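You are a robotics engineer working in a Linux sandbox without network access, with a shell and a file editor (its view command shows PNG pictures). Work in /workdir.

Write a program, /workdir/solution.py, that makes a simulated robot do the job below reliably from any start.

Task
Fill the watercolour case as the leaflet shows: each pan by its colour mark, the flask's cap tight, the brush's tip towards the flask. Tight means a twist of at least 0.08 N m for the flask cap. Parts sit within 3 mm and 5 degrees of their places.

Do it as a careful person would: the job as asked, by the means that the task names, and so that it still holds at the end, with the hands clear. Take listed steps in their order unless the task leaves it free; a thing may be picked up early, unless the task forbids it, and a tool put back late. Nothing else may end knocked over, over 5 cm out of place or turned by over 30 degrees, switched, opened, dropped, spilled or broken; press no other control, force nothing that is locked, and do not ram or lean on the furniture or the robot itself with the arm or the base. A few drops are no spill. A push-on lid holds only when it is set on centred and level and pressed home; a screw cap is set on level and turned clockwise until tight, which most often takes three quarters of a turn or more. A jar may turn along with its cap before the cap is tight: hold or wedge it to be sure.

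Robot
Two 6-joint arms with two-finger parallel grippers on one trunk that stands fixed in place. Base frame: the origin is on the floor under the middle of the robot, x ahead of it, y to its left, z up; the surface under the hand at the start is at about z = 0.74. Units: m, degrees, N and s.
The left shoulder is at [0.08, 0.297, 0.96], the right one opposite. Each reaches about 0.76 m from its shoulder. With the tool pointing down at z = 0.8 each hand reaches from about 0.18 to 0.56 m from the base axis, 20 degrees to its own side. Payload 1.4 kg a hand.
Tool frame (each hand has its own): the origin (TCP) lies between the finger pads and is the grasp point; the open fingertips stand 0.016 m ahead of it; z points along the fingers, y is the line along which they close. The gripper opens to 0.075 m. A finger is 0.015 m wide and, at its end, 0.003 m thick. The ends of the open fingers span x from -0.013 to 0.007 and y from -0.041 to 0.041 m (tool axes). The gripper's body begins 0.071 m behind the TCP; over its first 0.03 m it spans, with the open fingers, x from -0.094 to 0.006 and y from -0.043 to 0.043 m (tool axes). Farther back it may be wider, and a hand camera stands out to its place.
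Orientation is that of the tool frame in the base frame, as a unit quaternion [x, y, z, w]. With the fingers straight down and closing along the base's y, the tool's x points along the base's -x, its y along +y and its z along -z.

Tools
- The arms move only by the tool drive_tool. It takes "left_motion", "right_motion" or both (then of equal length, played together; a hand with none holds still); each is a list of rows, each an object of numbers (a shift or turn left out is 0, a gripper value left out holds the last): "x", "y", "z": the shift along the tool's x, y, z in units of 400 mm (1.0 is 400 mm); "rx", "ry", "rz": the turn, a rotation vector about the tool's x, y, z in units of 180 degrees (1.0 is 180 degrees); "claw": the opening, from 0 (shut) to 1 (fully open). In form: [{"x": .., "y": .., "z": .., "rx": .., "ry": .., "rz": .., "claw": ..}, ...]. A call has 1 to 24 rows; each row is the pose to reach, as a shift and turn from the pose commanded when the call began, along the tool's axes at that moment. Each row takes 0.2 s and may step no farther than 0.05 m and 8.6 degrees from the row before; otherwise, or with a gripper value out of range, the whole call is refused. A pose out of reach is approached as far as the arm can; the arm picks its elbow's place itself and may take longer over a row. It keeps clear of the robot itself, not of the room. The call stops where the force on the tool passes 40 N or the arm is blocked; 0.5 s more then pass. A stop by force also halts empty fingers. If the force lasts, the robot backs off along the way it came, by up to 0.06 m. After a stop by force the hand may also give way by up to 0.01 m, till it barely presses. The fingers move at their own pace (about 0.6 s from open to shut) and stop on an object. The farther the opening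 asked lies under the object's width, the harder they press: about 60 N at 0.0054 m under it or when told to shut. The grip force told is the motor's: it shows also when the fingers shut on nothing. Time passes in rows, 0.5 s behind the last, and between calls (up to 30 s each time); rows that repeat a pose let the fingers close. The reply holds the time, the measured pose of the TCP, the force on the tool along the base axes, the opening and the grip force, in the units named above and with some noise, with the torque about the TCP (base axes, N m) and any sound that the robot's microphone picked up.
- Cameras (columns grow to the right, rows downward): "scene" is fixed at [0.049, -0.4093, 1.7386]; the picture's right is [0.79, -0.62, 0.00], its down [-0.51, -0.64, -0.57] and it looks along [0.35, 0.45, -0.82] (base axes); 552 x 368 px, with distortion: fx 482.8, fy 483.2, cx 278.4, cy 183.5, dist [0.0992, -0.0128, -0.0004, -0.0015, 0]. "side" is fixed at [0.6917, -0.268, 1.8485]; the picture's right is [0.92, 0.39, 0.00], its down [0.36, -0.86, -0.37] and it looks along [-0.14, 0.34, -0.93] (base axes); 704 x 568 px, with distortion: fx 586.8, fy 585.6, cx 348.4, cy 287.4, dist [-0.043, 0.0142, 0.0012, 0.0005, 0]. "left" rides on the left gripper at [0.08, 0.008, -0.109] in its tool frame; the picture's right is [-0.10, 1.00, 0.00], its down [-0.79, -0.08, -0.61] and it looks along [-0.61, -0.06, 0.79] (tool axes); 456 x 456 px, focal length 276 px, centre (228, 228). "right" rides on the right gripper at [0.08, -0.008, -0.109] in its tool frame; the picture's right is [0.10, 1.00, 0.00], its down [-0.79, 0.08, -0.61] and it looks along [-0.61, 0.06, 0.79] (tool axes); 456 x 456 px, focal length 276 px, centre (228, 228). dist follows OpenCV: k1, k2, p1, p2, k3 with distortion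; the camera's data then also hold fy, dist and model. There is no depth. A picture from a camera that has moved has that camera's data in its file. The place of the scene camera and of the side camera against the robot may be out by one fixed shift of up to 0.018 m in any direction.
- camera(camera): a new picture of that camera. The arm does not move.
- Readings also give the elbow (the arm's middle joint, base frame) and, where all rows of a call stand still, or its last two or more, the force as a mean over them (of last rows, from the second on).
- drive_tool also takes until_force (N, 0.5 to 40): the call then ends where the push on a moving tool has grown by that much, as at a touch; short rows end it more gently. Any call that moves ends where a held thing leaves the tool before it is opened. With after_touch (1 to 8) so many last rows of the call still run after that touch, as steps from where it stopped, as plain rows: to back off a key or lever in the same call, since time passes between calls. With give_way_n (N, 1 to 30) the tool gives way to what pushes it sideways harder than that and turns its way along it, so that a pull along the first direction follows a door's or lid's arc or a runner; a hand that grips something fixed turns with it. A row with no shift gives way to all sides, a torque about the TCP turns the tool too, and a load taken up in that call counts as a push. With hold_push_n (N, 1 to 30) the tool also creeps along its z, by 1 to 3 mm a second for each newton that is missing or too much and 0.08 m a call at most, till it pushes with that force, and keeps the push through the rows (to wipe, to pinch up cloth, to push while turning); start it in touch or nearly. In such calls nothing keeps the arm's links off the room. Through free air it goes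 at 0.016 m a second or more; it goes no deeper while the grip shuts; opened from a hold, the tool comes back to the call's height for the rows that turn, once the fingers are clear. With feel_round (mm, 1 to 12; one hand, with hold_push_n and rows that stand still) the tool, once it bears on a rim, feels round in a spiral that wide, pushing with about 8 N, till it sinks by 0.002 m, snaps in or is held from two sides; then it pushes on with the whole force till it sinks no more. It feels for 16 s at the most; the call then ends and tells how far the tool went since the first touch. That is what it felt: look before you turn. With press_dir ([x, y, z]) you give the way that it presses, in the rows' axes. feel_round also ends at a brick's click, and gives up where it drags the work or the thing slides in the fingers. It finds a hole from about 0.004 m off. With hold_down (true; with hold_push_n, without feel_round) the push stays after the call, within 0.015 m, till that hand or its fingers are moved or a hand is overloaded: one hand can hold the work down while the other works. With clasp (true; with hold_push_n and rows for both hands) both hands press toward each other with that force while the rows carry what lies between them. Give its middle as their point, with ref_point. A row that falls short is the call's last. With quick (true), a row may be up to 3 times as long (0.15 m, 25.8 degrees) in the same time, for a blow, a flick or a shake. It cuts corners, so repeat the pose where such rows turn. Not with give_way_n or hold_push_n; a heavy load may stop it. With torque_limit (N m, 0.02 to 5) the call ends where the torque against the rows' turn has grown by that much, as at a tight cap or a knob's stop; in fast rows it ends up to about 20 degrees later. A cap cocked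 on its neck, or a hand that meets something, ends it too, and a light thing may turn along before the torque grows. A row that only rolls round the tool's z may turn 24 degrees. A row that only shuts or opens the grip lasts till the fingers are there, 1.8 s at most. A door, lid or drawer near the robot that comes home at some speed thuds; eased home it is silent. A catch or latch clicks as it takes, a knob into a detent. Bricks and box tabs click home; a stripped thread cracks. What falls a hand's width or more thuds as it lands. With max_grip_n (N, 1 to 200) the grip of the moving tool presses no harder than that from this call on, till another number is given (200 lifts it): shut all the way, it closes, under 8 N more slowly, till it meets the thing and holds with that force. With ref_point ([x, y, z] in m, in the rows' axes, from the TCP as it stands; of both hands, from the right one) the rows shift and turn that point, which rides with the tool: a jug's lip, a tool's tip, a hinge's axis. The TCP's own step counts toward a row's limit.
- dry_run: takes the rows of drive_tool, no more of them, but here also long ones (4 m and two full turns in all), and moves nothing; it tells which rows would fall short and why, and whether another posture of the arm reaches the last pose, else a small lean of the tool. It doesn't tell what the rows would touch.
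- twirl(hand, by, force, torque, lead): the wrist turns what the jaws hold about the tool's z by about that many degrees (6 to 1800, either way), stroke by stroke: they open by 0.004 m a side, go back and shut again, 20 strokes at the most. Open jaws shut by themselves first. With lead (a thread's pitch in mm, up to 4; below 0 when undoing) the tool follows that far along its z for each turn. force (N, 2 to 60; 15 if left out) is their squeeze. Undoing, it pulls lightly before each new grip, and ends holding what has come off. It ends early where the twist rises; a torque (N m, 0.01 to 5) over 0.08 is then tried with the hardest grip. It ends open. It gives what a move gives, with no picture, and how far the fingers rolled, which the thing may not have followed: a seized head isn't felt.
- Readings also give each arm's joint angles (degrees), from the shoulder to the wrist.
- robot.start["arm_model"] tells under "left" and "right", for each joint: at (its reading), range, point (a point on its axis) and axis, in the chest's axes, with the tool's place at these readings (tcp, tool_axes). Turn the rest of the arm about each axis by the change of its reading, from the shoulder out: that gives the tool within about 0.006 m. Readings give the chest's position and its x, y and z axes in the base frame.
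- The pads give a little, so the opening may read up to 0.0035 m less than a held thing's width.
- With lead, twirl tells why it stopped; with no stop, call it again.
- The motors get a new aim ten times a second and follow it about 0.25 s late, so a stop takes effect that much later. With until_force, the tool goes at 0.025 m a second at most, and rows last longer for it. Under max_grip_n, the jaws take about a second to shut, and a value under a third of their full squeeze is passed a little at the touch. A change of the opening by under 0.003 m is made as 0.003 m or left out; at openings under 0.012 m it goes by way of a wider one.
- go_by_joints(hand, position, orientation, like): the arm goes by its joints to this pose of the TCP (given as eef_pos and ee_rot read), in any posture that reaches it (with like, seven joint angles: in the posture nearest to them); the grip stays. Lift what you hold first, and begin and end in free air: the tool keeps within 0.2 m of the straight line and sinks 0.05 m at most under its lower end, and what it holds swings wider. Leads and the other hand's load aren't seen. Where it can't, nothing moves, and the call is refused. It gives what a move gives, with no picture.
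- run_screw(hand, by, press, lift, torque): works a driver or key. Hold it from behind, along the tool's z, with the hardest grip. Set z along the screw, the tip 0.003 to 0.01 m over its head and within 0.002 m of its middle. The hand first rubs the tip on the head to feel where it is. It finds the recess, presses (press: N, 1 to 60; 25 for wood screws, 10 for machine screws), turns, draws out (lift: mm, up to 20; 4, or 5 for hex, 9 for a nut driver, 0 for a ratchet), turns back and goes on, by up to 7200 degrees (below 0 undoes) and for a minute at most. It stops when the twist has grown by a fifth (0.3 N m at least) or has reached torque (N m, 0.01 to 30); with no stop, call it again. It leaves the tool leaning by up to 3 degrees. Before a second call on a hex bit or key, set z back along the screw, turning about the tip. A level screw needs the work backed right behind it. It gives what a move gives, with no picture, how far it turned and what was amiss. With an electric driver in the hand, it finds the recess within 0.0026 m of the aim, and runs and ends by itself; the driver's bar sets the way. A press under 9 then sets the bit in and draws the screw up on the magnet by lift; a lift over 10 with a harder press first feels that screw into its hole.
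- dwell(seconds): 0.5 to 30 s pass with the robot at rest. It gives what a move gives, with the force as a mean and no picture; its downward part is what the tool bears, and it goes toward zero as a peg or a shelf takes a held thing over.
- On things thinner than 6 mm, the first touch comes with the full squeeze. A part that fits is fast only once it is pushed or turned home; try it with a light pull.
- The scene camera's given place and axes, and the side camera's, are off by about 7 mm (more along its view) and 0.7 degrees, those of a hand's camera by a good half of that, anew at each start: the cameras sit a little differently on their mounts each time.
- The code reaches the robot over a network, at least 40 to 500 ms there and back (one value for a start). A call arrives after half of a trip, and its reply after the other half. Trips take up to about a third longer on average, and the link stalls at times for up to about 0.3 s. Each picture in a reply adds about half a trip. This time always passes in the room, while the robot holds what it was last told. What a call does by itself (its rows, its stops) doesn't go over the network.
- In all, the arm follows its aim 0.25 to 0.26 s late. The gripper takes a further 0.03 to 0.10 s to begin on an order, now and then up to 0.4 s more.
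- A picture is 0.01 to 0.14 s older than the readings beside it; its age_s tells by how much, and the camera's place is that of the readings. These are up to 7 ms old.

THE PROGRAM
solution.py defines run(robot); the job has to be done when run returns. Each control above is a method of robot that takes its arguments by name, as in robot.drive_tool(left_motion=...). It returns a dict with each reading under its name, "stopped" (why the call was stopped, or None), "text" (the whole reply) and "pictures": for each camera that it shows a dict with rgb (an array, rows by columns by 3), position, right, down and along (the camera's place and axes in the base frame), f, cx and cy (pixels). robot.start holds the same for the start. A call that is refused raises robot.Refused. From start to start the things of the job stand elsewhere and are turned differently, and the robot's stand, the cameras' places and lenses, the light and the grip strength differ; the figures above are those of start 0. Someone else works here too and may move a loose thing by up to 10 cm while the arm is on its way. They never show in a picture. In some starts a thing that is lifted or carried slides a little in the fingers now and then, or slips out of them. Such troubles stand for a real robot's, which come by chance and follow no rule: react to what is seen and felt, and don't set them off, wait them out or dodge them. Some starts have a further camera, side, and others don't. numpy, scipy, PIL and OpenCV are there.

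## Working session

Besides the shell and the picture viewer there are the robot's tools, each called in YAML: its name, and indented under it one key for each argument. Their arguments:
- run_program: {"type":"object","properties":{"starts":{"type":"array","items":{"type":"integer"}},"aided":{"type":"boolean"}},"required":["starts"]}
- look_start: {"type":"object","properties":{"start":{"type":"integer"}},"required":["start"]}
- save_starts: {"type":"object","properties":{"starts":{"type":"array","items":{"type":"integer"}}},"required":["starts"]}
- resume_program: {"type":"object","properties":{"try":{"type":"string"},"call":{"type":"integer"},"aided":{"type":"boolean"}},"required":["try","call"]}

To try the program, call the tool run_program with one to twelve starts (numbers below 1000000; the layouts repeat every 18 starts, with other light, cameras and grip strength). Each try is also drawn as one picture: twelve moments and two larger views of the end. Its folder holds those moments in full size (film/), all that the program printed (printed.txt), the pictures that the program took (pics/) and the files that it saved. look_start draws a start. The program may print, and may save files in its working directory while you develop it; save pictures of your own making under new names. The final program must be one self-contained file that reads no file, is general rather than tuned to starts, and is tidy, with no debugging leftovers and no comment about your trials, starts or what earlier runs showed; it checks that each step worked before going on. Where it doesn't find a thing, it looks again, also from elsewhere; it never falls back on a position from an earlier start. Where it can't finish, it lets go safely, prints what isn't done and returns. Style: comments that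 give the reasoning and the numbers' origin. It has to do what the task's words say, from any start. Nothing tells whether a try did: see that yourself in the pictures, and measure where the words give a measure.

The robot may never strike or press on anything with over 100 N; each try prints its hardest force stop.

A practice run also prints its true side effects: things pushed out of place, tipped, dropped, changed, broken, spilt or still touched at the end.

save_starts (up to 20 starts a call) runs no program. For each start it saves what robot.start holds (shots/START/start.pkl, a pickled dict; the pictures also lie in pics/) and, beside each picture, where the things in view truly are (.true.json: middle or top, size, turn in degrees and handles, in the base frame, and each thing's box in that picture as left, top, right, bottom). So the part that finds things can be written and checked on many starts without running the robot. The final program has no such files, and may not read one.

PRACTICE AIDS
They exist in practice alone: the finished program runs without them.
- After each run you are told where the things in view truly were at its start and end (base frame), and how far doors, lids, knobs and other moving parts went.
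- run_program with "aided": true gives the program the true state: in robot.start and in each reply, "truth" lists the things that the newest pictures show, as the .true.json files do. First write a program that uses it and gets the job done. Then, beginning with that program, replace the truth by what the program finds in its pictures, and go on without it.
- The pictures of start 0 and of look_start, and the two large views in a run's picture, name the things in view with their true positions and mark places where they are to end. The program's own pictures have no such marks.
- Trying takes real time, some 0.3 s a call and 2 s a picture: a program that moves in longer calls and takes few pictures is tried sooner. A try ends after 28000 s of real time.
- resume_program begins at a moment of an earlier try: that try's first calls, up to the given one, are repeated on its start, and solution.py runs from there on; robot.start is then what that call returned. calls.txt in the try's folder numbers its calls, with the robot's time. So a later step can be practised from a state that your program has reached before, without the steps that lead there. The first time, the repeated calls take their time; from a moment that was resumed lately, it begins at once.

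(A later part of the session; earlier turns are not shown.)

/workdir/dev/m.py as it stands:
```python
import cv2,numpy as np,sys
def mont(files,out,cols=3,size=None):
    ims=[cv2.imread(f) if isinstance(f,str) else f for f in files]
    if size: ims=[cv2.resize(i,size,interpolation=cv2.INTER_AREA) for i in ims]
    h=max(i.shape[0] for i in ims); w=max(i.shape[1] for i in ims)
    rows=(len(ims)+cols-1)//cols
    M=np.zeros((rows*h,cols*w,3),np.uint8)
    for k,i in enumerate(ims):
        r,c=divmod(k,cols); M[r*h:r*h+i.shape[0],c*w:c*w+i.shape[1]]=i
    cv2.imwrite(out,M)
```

View /tmp/l.png

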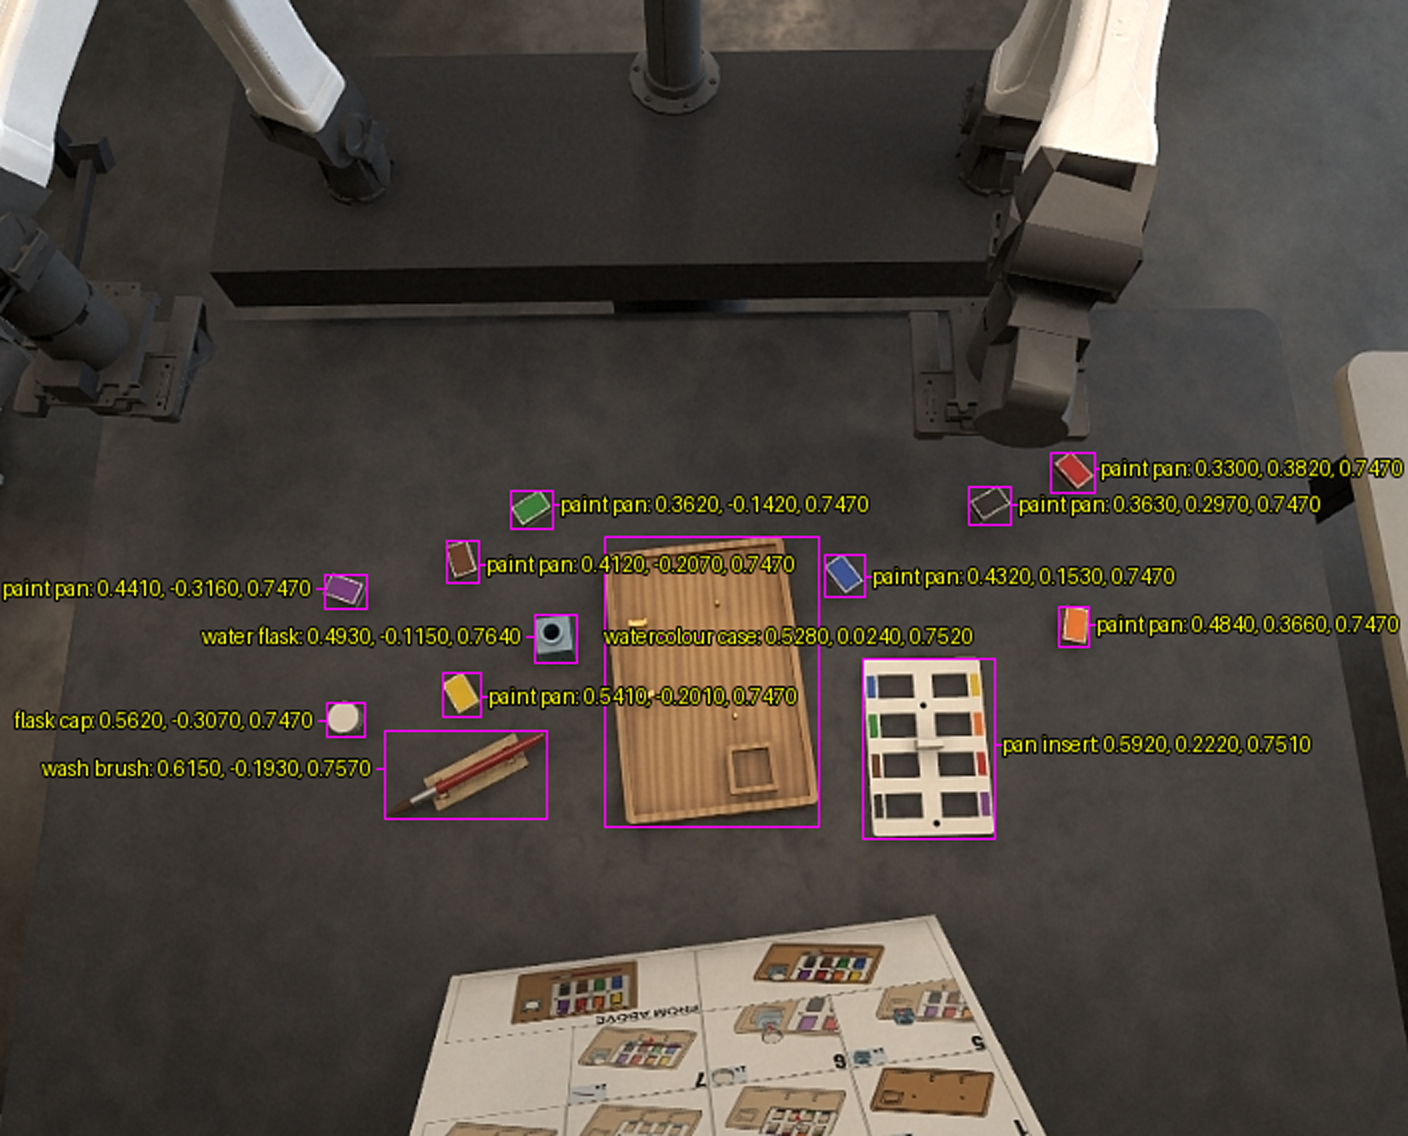

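```bash
cd /workdir; cat > dev/kin0.py <<'E'
import pickle,numpy as np
from scipy.spatial.transform import Rotation as Rot
for st in (0,1,12):
  s=pickle.load(open(f'/workdir/shots/{st}/start.pkl','rb'))
  for h in('left','right'):
    m=s['arm_model'][h]
    at=np.array(m['at']);P=np.array(m['point']);A=np.array(m['axis'])
    # express at reference posture
    q=np.array([0,0,0,90,90,90,0.])
    T=np.eye(4);out=[]
    for i in range(7):
        if np.linalg.norm(A[i])<.5: continue
        a=A[i]/np.linalg.norm(A[i])
        out.append((np.round(T[:3,:3]@P[i]+T[:3,3],4).tolist(),np.round(T[:3,:3]@a,3).tolist()))
        R=Rot.from_rotvec(a*np.radians(q[i]-at[i])).as_matrix()
        J=np.eye(4);J[:3,:3]=R;J[:3,3]=P[i]-R@P[i];T=T@J
    print(st,h,out);print(np.round(T[:3,:3]@m['tcp']+T[:3,3],4),np.round(T[:3,:3]@np.array(m['tool_axes']).T,3).tolist())
E
python3 dev/kin0.py
cat > solution.py <<'E'
import numpy as np, pickle, time
from scipy.spatial.transform import Rotation as Rot
def pose(r,h):
    return np.array(r[h+'_eef_pos']), Rot.from_quat(r[h+'_ee_rot']).as_matrix()
def toolR(az,tilt=0,side=0):
    D=np.diag([-1.,1,-1])
    return Rot.from_euler('z',az,degrees=True).as_matrix()@Rot.from_euler('y',-tilt,degrees=True).as_matrix()@Rot.from_euler('x',side,degrees=True).as_matrix()@D
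class A:
    def __init__(s,robot):
        s.robot=robot; s.r=robot.start; s.log=[]
    def go(s,h,p,R,claw=None,it=2,**kw):
        for k in range(it):
            p0,R0=pose(s.r,h)
            d=R0.T@(np.array(p)-p0); w=Rot.from_matrix(R0.T@R).as_rotvec(degrees=True)
            n=int(max(1,np.ceil(np.linalg.norm(d)/.03),np.ceil(np.linalg.norm(w)/7.5)))
            rows=[]
            for i in range(1,n+1):
                a=d*i/n/.4; b=w*i/n/180
                row=dict(x=a[0],y=a[1],z=a[2],rx=b[0],ry=b[1],rz=b[2])
                if claw is not None: row['claw']=claw
                rows.append({k:float(v) for k,v in row.items()})
            t=time.time()
            s.r=s.robot.drive_tool(**{h+'_motion':rows},**kw)
            p1,R1=pose(s.r,h)
            print(h,'err',np.round((p1-p)*1000,1),np.round(Rot.from_matrix(R1@R.T).as_rotvec(degrees=True),1),s.r['stopped'],s.r[h+'_joint angles'],s.r[h+'_ft_force'],list(s.r.get('pictures',{})),round(time.time()-t,2),s.r['t'])
    def pic(s,c,tag):
        t=time.time()
        r=s.robot.camera(camera=c); s.log.append((tag,c,r)); print('pic',tag,round(time.time()-t,2))
        return r
def run(robot):
    a=A(robot)
    a.go('left',[0.42,0.2,0.92],toolR(-15,0))
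    print(a.r['text'])
    print(a.pic('left','ins0')['text'])
    a.go('left',[0.55,0.22,0.85],toolR(-10,15)); a.pic('left','ins1')
    a.go('left',[0.57,0.22,0.80],toolR(0,20)); a.pic('left','ins2')
    a.go('left',[0.54,0.22,0.79],toolR(-60,0)); a.pic('left','ins3')
    a.go('left',[0.46,0.366,0.85],toolR(0,0));
    a.go('left',[0.484,0.366,0.79],toolR(0,0)); a.pic('left','pan')
    a.go('left',[0.45,0.1,0.87],toolR(-30,0)); a.pic('left','case0')
    a.go('left',[0.46,0.03,0.82],toolR(-30,10)); a.pic('left','case1')
    a.go('left',[0.55,0.06,0.82],toolR(-25,25)); a.pic('left','case2')
    a.go('left',[0.66,0.12,0.98],toolR(-15,35)); a.pic('left','leaf1')
    a.go('left',[0.66,0.04,0.90],toolR(-25,35)); a.pic('left','leaf2')
    a.go('left',[0.3,0.3,0.96],toolR(0,0))
    a.go('right',[0.45,-0.14,0.84],toolR(20,0)); a.pic('right','flask')
    a.go('right',[0.46,-0.03,0.81],toolR(60,0)); a.pic('right','clips')
    a.go('right',[0.56,-0.2,0.82],toolR(20,20)); a.pic('right','brush')
    a.go('right',[0.53,-0.3,0.79],toolR(0,10)); a.pic('right','cap')
    a.go('right',[0.6,-0.15,0.98],toolR(15,35));
    a.go('right',[0.68,-0.1,0.98],toolR(20,35)); a.pic('right','leaf3')
    a.go('right',[0.68,-0.1,0.90],toolR(20,35)); a.pic('right','leaf4')
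    print(robot.dry_run(right_motion=[dict(z=0.6)])['text'])
    pickle.dump(a.log,open('explore1.pkl','wb'))
E
```

```text
0 left [([0.06, 0.3, -0.0409], [0.0, 0.0, -1.0]), ([0.08, 0.3, 0.0], [-0.0, 1.0, 0.0]), ([0.08, 0.3, 0.264], [-0.0, 1.0, -0.0]), ([0.3249, 0.3, 0.324], [-0.0, 1.0, 0.0]), ([0.3645, 0.3, 0.25], [1.0, 0.0, 0.0]), ([0.325, 0.3, 0.2147], [-0.0, 0.0, 1.0])]
[0.2811 0.3    0.0837] [[-1.0, -0.0, 0.0], [0.0, 1.0, -0.0], [-0.0, -0.0, -1.0]]
0 right [([0.06, -0.3, -0.0409], [0.0, 0.0, 1.0]), ([0.08, -0.3, 0.0], [0.0, 1.0, 0.0]), ([0.0799, -0.3, 0.264], [0.0, 1.0, 0.0]), ([0.325, -0.3, 0.3241], [0.0, 1.0, 0.0]), ([0.3645, -0.3, 0.25], [-1.0, 0.0, 0.0]), ([0.325, -0.3, 0.2148], [-0.0, -0.0, -1.0])]
[ 0.281  -0.3     0.0837] [[-1.0, 0.0, -0.0], [0.0, 1.0, -0.0], [-0.0, -0.0, -1.0]]
1 left [([0.06, 0.3, -0.0409], [0.0, 0.0, -1.0]), ([0.08, 0.3, 0.0], [-0.0, 1.0, 0.0]), ([0.08, 0.3, 0.264], [-0.0, 1.0, -0.0]), ([0.3251, 0.3, 0.324], [-0.0, 1.0, -0.0]), ([0.3645, 0.3, 0.25], [1.0, 0.0, -0.0]), ([0.3251, 0.3, 0.2147], [0.0, 0.0, 1.0])]
[0.281  0.3    0.0837] [[-1.0, -0.0, -0.0], [-0.0, 1.0, -0.0], [0.0, -0.0, -1.0]]
1 right [([0.06, -0.3, -0.0409], [0.0, 0.0, 1.0]), ([0.08, -0.3, 0.0], [-0.0, 1.0, 0.0]), ([0.08, -0.2999, 0.264], [-0.0, 1.0, 0.0]), ([0.325, -0.3, 0.324], [-0.0, 1.0, 0.0]), ([0.3645, -0.3, 0.25], [-1.0, -0.0, 0.0]), ([0.325, -0.3, 0.2147], [-0.0, 0.0, -1.0])]
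[ 0.281  -0.2999  0.0837] [[-1.0, 0.0, -0.0], [-0.0, 1.0, 0.0], [0.0, 0.0, -1.0]]
12 left [([0.06, 0.3, -0.0409], [0.0, 0.0, -1.0]), ([0.08, 0.2999, 0.0], [-0.0, 1.0, 0.0]), ([0.08, 0.3, 0.2639], [-0.0, 1.0, -0.0]), ([0.3249, 0.3, 0.324], [-0.0, 1.0, 0.0]), ([0.3644, 0.3, 0.25], [1.0, 0.0, 0.0]), ([0.325, 0.3, 0.2147], [0.0, 0.0, 1.0])]
[0.281  0.3    0.0837] [[-1.0, -0.0, -0.0], [-0.0, 1.0, -0.0], [-0.0, -0.0, -1.0]]
12 right [([0.06, -0.3, -0.0409], [0.0, 0.0, 1.0]), ([0.08, -0.3, -0.0], [0.0, 1.0, 0.0]), ([0.08, -0.3, 0.264], [0.0, 1.0, -0.0]), ([0.325, -0.3, 0.324], [0.0, 1.0, -0.0]), ([0.3645, -0.3, 0.25], [-1.0, 0.0, -0.0]), ([0.325, -0.3, 0.2147], [0.0, 0.0, -1.0])]
[ 0.2809 -0.3001  0.0837] [[-1.0, 0.0, 0.0], [0.0, 1.0, 0.0], [-0.0, 0.0, -1.0]]
```

run_program:
  starts: [12]
  aided: true

```text
start 12: the program ran to its end; ended at 54 s after 55 calls; force stops 0; side effects: none; picture: runs/003_start12/film.png
truly, at the start (base frame, m): watercolour case middle [0.528, 0.024, 0.752], turned 6.0 degrees; pan insert middle [0.592, 0.222, 0.751], turned 0.0 degrees; paint pan middle [0.541, -0.201, 0.747], turned -59.0 degrees; paint pan middle [0.484, 0.366, 0.747], turned -102.0 degrees; paint pan middle [0.33, 0.382, 0.747], turned -53.0 degrees; paint pan middle [0.441, -0.316, 0.747], turned 160.0 degrees; paint pan middle [0.432, 0.153, 0.747], turned 125.0 degrees; paint pan middle [0.362, -0.142, 0.747], turned -146.0 degrees; paint pan middle [0.412, -0.207, 0.747], turned 110.0 degrees; paint pan middle [0.363, 0.297, 0.747], turned 29.0 degrees; water flask middle [0.493, -0.115, 0.764], turned -83.0 degrees; wash brush middle [0.615, -0.193, 0.757], turned -63.0 degrees; flask cap middle [0.562, -0.307, 0.747], turned -80.0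 degrees
truly, at the end (base frame, m): watercolour case middle [0.528, 0.024, 0.752], turned 6.0 degrees; pan insert middle [0.592, 0.222, 0.751], turned 0.0 degrees; paint pan middle [0.541, -0.201, 0.747], turned -59.0 degrees; paint pan middle [0.484, 0.366, 0.747], turned -102.0 degrees; paint pan middle [0.33, 0.382, 0.747], turned -53.0 degrees; paint pan middle [0.441, -0.316, 0.747], turned 160.0 degrees; paint pan middle [0.432, 0.153, 0.747], turned 125.0 degrees; paint pan middle [0.362, -0.142, 0.747], turned -146.0 degrees; paint pan middle [0.412, -0.207, 0.747], turned 110.0 degrees; paint pan middle [0.363, 0.297, 0.747], turned 29.0 degrees; water flask middle [0.493, -0.115, 0.764], turned -83.0 degrees; wash brush middle [0.615, -0.193, 0.757], turned -63.0 degrees; flask cap middle [0.562, -0.307, 0.747], turned -80.0 degrees; brush rest middle [0.612, -0.185, 0.748], turned -63.0 degrees; leaflet middle [0.859, 0.02, 0.873], turned -84.0 degrees
.1, -1.0] [] 0.63 27.6
pic leaf1 0.4
left err [-47.8  55.8  12.6] [2.  3.7 5.7] None [20.5, 69.2, 0.0, 14.3, 65.7, 90.9, 0.7] [0.0, 0.0, 0.5] [] 0.4 28.6
left err [-45.6  55.1  12.7] [1.7 3.2 5.6] None [20.5, 69.6, 0.0, 13.7, 65.4, 90.9, 0.7] [0.2, -0.7, -1.0] [] 0.49 29.5
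pic leaf2 0.39
left err [ 2.8 -2.   1.3] [-0.1 -0.2  0.1] None [0.3, 3.2, 0.0, 105.5, 71.1, 89.9, 0.4] [2.7, -0.7, 0.2] [] 1.31 32.9
left err [-2.4  0.1  0.1] [-0.1  0.1  0. ] None [-0.1, 2.3, 0.0, 106.7, 71.0, 89.9, -0.1] [3.3, -0.9, 0.7] [] 0.7 33.8
right err [-1.5 -0.5  3.8] [ 0.3 -0.4  0.2] None [22.1, 47.7, 0.0, 68.3, 63.5, 89.9, 1.9] [-6.1, -2.6, -1.3] [] 1.33 36.9
right err [ 0.3  0.3 -0.1] [ 0.1 -0.1  0.1] None [22.1, 48.9, 0.0, 67.0, 64.0, 89.9, 1.9] [-7.7, -2.3, -0.6] [] 0.35 37.7
pic flask 0.46
right err [ 1.7 -0.7  0. ] [-0.1  0.2 -0.9] None [35.9, 73.3, 0.0, 27.1, 79.8, 90.0, -23.2] [-6.2, -4.0, 0.9] [] 0.95 39.8
right err [ -2.9  -2.7 -10.9] [-0.9  1.2  0.1] None [36.1, 73.0, 0.0, 30.5, 78.0, 90.1, -24.0] [7.2, 4.4, -1.4] [] 0.93 40.6
pic clips 0.54
right err [ 0.1  3.2 -1.5] [0.1 0.1 1.1] None [11.3, 51.7, 0.0, 66.8, 41.9, 86.5, -9.1] [-2.9, -0.8, -1.2] [] 0.83 42.9
right err [0.7 2.9 0.5] [ 0.4 -0.2  0.1] None [11.2, 51.2, 0.0, 67.2, 41.5, 86.7, -8.1] [3.1, 0.9, -0.1] [] 0.35 43.7
pic brush 0.49
right err [ 4.1 -0.5 11.7] [ 0.3 -1.8  0. ] None [-0.2, 51.9, 0.0, 69.6, 46.7, 89.6, -0.1] [-3.8, -0.2, 0.8] [] 0.82 45.4
right err [-2.4 -0.7 -1.8] [-0.1  0.2 -0.2] None [0.0, 53.7, 0.0, 69.4, 47.2, 90.1, 0.1] [-0.5, -0.3, 1.3] [] 0.55 46.2
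pic cap 0.43
right err [4.2 0.2 4.1] [ 0.5 -0.  -0.5] None [15.4, 49.6, 0.0, 37.0, 58.3, 90.2, 1.0] [5.2, 1.1, 1.9] [] 1.02 49.0
right err [ -2.2  -1.3 -22.2] [-0.7  2.5 -0.3] None [15.6, 49.1, 0.0, 42.9, 55.7, 90.5, 0.7] [-0.3, -0.1, -2.4] [] 0.39 49.9
right err [-63.7 -41.1   4.9] [-0.  -1.  -4.1] None [16.1, 58.4, 0.0, 20.2, 65.5, 90.4, 0.1] [-4.3, -0.8, 0.0] [] 0.38 50.7
right err [-63.3 -40.7   2.9] [-0.  -0.7 -4.2] None [16.1, 59.3, 0.0, 19.0, 66.1, 90.4, 0.1] [-1.3, -1.1, 0.4] [] 0.72 51.6
pic leaf3 0.43
right err [-61.  -38.4  72.9] [-0.1 -0.2 -3.8] None [16.2, 61.3, 0.0, 17.1, 66.4, 90.2, -0.1] [-3.3, -1.7, -0.6] [] 0.55 52.6
right err [-60.3 -37.2  69.5] [-0.3  0.  -3.8] None [16.3, 62.4, 0.0, 15.6, 67.0, 90.2, -0.1] [-1.3, 0.0, 0.5] [] 0.35 53.5
pic leaf4 0.43
right hand would fall short: row 1 (row 1: the arm can't take that pose from this posture; short by 0.226 m and 0.0 degrees; no clear posture reaches the last pose from here)
```

```bash
cd /workdir; ls runs/003_start12 runs/003_start12/pics; head -c 5000 runs/003_start12/printed.txt; cd dev; python3 -c "
from m import *
import pickle
L=pickle.load(open('../runs/003_start12/explore1.pkl','rb'))
ims=[cv2.resize(r['pictures'][c]['rgb'][...,::-1],None,fx=2,fy=2,interpolation=cv2.INTER_CUBIC) for t,c,r in L]
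print([t for t,c,r in L])
for k in range(0,len(ims),4): mont(ims[k:k+4],f'/tmp/e{k//4}.png',2)
"
```

```text
runs/003_start12:
calls.txt
explore1.pkl
film
film.png
pics
printed.txt
solution.py

runs/003_start12/pics:
000_left.json
000_left.png
000_right.json
000_right.png
000_scene.json
000_scene.png
000_side.json
000_side.png
003_left.json
003_left.png
007_left.json
007_left.png
010_left.json
010_left.png
014_left.json
014_left.png
020_left.json
020_left.png
023_left.json
023_left.png
027_left.json
027_left.png
030_left.json
030_left.png
034_left.json
034_left.png
037_left.json
037_left.png
043_right.json
043_right.png
047_right.json
047_right.png
050_right.json
050_right.png
054_right.json
054_right.png
060_right.json
060_right.png
063_right.json
063_right.png
left err [-1.9  2.7  2.5] [-0.  -0.3  0.5] None [15.1, 32.5, 0.0, 75.7, 71.4, 90.0, 0.6] [-6.0, 1.7, -2.2] [] 0.55 1.4
left err [ 0.1 -0.7 -0.4] [ 0.   0.2 -0.1] None [15.6, 33.9, 0.0, 74.3, 72.0, 90.0, 0.5] [-3.7, 1.3, -0.4] [] 0.34 2.3
t: 2.3
left_eef_pos: [0.4201, 0.1993, 0.9196]
left_ee_rot: [0.131, 0.991, 0.0, -0.002]
left_ft_force: [-3.7, 1.3, -0.4]
left_moment: [0.0, -0.02, 0.03]
left_finger_gap: 0.0749
left_finger_force: 0.0
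left_joint angles: [15.6, 33.9, 0.0, 74.3, 72.0, 90.0, 0.5]
left_elbow: [0.2209, 0.255, 1.1788]
right_eef_pos: [0.2885, -0.4198, 0.9579]
right_ee_rot: [0.002, 1.0, -0.002, -0.002]
right_ft_force: [0.0, 0.4, 1.0]
right_moment: [-0.01, -0.01, 0.0]
right_finger_gap: 0.0749
right_finger_force: 0.1
right_joint angles: [-23.6, 5.8, 0.0, 103.5, 70.7, 90.3, -23.4]
right_elbow: [0.1029, -0.3189, 1.2229]
left joints allow a turn about the tool's z of: [120.0, -120.0]
chest position: [-0.0001, -0.0001, 0.9601]
chest axes: [[1.0, 0.0, 0.0], [0.0, 1.0, 0.0], [0.0, 0.0, 1.0]]
pic ins0 0.47
taken
left err [-0.9 -5.4  1.8] [-0.1  0.  -0.6] None [9.9, 51.4, 0.0, 59.1, 54.5, 89.8, -0.6] [-1.0, -0.3, 0.3] [] 0.67 4.2
left err [ 1.1 -0.1  0.8] [ 0.1  0.  -0.1] None [9.2, 51.8, 0.0, 58.5, 54.7, 89.8, -0.8] [0.6, -0.1, -0.4] [] 0.36 5.0
pic ins1 0.59
left err [1.6 0.  1.6] [-0.2 -0.6 -0.2] None [9.1, 53.9, 0.0, 66.8, 38.9, 92.9, 8.4] [5.1, -1.2, 0.1] [] 0.6 6.3
left err [-1.9  0.6 -2.5] [ 0.   0.5 -0.1] None [9.1, 54.5, 0.0, 66.5, 39.7, 93.0, 8.5] [-0.4, 0.4, 0.9] [] 0.33 7.1
pic ins2 0.49
left err [2.  2.4 0.4] [-0.2 -0.3  0.9] None [12.8, 68.1, 0.0, 41.8, 69.6, 89.9, -46.2] [0.7, -0.4, -0.7] [] 0.89 9.9
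left err [ 0.9 -0.3  0.1] [ 0.1 -0.1 -0.1] None [13.3, 68.4, 0.0, 41.4, 70.1, 90.2, -46.8] [1.4, 0.5, 1.4] [] 0.46 10.8
pic ins3 0.6
left err [ 0.9  1.4 -8.1] [ 0.2  1.3 -0.9] None [-8.4, 46.2, 0.0, 71.7, 63.4, 90.4, -9.3] [4.6, 0.1, -1.0] [] 0.92 13.4
left err [-1.6 -0.7  0.9] [ 0.  -0.1  0.2] None [-8.4, 43.5, 0.0, 74.0, 62.4, 90.0, -8.2] [6.3, 0.9, 0.0] [] 0.34 14.3
left err [-2.3  1.1  7.8] [ 0.1 -0.5  0.2] None [-8.2, 52.6, 0.0, 70.1, 56.8, 90.1, -8.0] [-4.4, -0.4, 0.4] [] 0.53 15.5
left err [ 1.7  0.7 -0.3] [-0.1 -0.2  0.2] None [-8.1, 54.7, 0.0, 68.2, 57.0, 89.9, -8.0] [-4.7, -0.2, 0.2] [] 0.33 16.4
pic pan 0.6
left err [ 1.4 -1.9 -0.3] [-0.3 -0.2 -0.3] None [27.5, 53.0, 0.0, 52.7, 74.0, 89.8, -2.8] [2.4, -1.2, 0.2] [] 0.99 19.2
left err [ 1.3 -1.1 -0.6] [-0.1 -0.2 -0. ] None [27.5, 53.0, 0.0, 52.8, 74.0, 90.0, -2.6] [1.7, -0.4, 1.0] [] 0.31 20.1
pic case0 0.5
left err [3.4 1.6 3.2] [-0.2 -0.   0.2] None [33.5, 55.1, 0.0, 58.6, 56.1, 90.5, 3.6] [-3.3, 3.4, 0.7] [] 0.51 21.5
left err [-2.2  1.1 -4.2] [ 0.1  0.5 -0. ] None [33.8, 55.2, 0.0, 60.2, 55.1, 90.5, 3.8] [0.7, -0.4, 1.4] [] 0.59 22.4
pic case1 0.41
left err [-3.8 -2.3 -1.7] [0.3 0.2 0.1] None [26.7, 55.2, 0.0, 61.3, 38.8, 90.9, 1.5] [-3.3, 0.7, 0.8] [] 0.55 24.0
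left err [-1.2 -0.9  1.6] [ 0.2 -0.  -0. ] None [26.4, 55.2, 0.0, 60.5, 39.3, 90.9, 1.2] [-7.0, 2.5, -0.8] [] 0.31 24.9
pic case2 0.45
left err [-49.1 -24.4 -67.5] [ 1.7  4.1 -4.4] None [20.6, 69.1, 0.0, 14.3, 66.0, 90.9, 0.7] [-0.2, 0.8, 0.8] [] 0.8 26.7
left err [-47.9 -23.7 -67.1] [ 1.7  3.9 -4.3] None [20.5, 68.9, 0.0, 14.8, 65.5, 90.9, 0.7] [0.4, -0.1, -1.0] [] 0.63 27.6
pic leaf1 0.4
left err [-47.8  55.8  12.6] [2.  3.7 5.7] None [20.5, 69.2, 0.0, 14.3, 65.7, 90.9, 0.7] [0.0, 0.0, 0.5] [] 0.4 28.6
left err [-45.6  55.1  12.7] [1.7 3.2 5.6] None [20.5, 69.6, 0.0, 13.7, 65.4, 90.9, 0.7] [0.2, -0.7, -1.0] [] 0.49 29.5
pic leaf2 0.39
left err [ 2.8 -2.   1.3] [-0.1 -0.2  0.1] None [0.3, 3.2, 0.0, 105.5, 71.1, 89.9, 0.4] [2.7, -0.7, 0.2] [] 1.31 32.9
left err [-2.4  0.1  0.1] [-0.1  0.1  0. ] None [-0.1, 2.3, 0.0, 106.7, 71.0, 89.9, -0.1] [3.3, -0.9, 0.7] [] 0.7 33.8
right err [-1.5 -0.5  3.8] [ 0.3 -0.4  0.2] None [22.1, 47.7, 0.0, 68.3, 63.5, 89.9, 1.9] [-6.1, -2.6, -1.3] [] 1.33 36.9
right err [ 0.3  0.3 -0.1] [ 0.1 -0.1  0.1] None [22.1, 48.9, 0.0, 67.0, 64.0, 89.9, 1.9] [-7.7, -2.3, -0.6] [] 0.35 37.7
pic flask 0.46
right err [ 1.7 -0.7  0. ] [-0.1  0.2 -0.9] None [35.9, 73.3, 0.0, 27.1, 79.8, 90.0, -23.2] [-6.2, -4.0, 0.9] [] 0.95 39.8
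right err [ -2.9  -2.7 -10.9] [-0.9  1.2  0.1] None [36.1, 73.0, 0.0, 30.5, 78.0, 90.1, -24.0] [7.2, 4.4, -1.4] [] 0.93 40.6
pic clips 0.54
right err [ 0.1  3.2 -1.5] [0.1 0.1 1.1] None [11.3, 51.7, 0.0, 66.8, 41.9, 86.5, -9.1] [-2.9, -0.8, -1.2] [] 0.83 42.9
right err [0.7 2.9 0.5] [ 0.4 -0.2  0.1] None [11.2, 51.2, 0.0, 67.2, 41.5, 86.7, -8.1] [3.1, 0.9, -0.1] [] 0.35 43.7
pic brush 0.49
right err [ 4.1 -0.5 11.7] [ 0.3 -1.8  0. ] None [-0.2, 51.9, 0.0, 69.6, 46.7, 89.6, -0.1] [-3.8, -0.2, 0.8] [] 0.82 45.4
right err [-2.4 -0.7 -1.8] [-0.1  0.2 -0.2] None [0.0, 53.7, 0.0, 69.4, 47.2, 90.1, 0.1] [-0.5, -0.3, 1.3] [] 0.55 46.2
pic cap 0.43
right err [4.2 0.2 4.1] [ 0.5 -0.  -0.5] None [15.4, 49.6, 0.0, 37.0, 58.3, 90.2, 1.0] [5.2, 1.1, 1.9] [] 1.02 49.0
right err [ -2.2  -1.3 -22.2] [-0.7  2.5 -0.3] None [15.6, 49.1, 0.0, 42.9, 55.7, 90.5['ins0', 'ins1', 'ins2', 'ins3', 'pan', 'case0', 'case1', 'case2', 'leaf1', 'leaf2', 'flask', 'clips', 'brush', 'cap', 'leaf3', 'leaf4']
```

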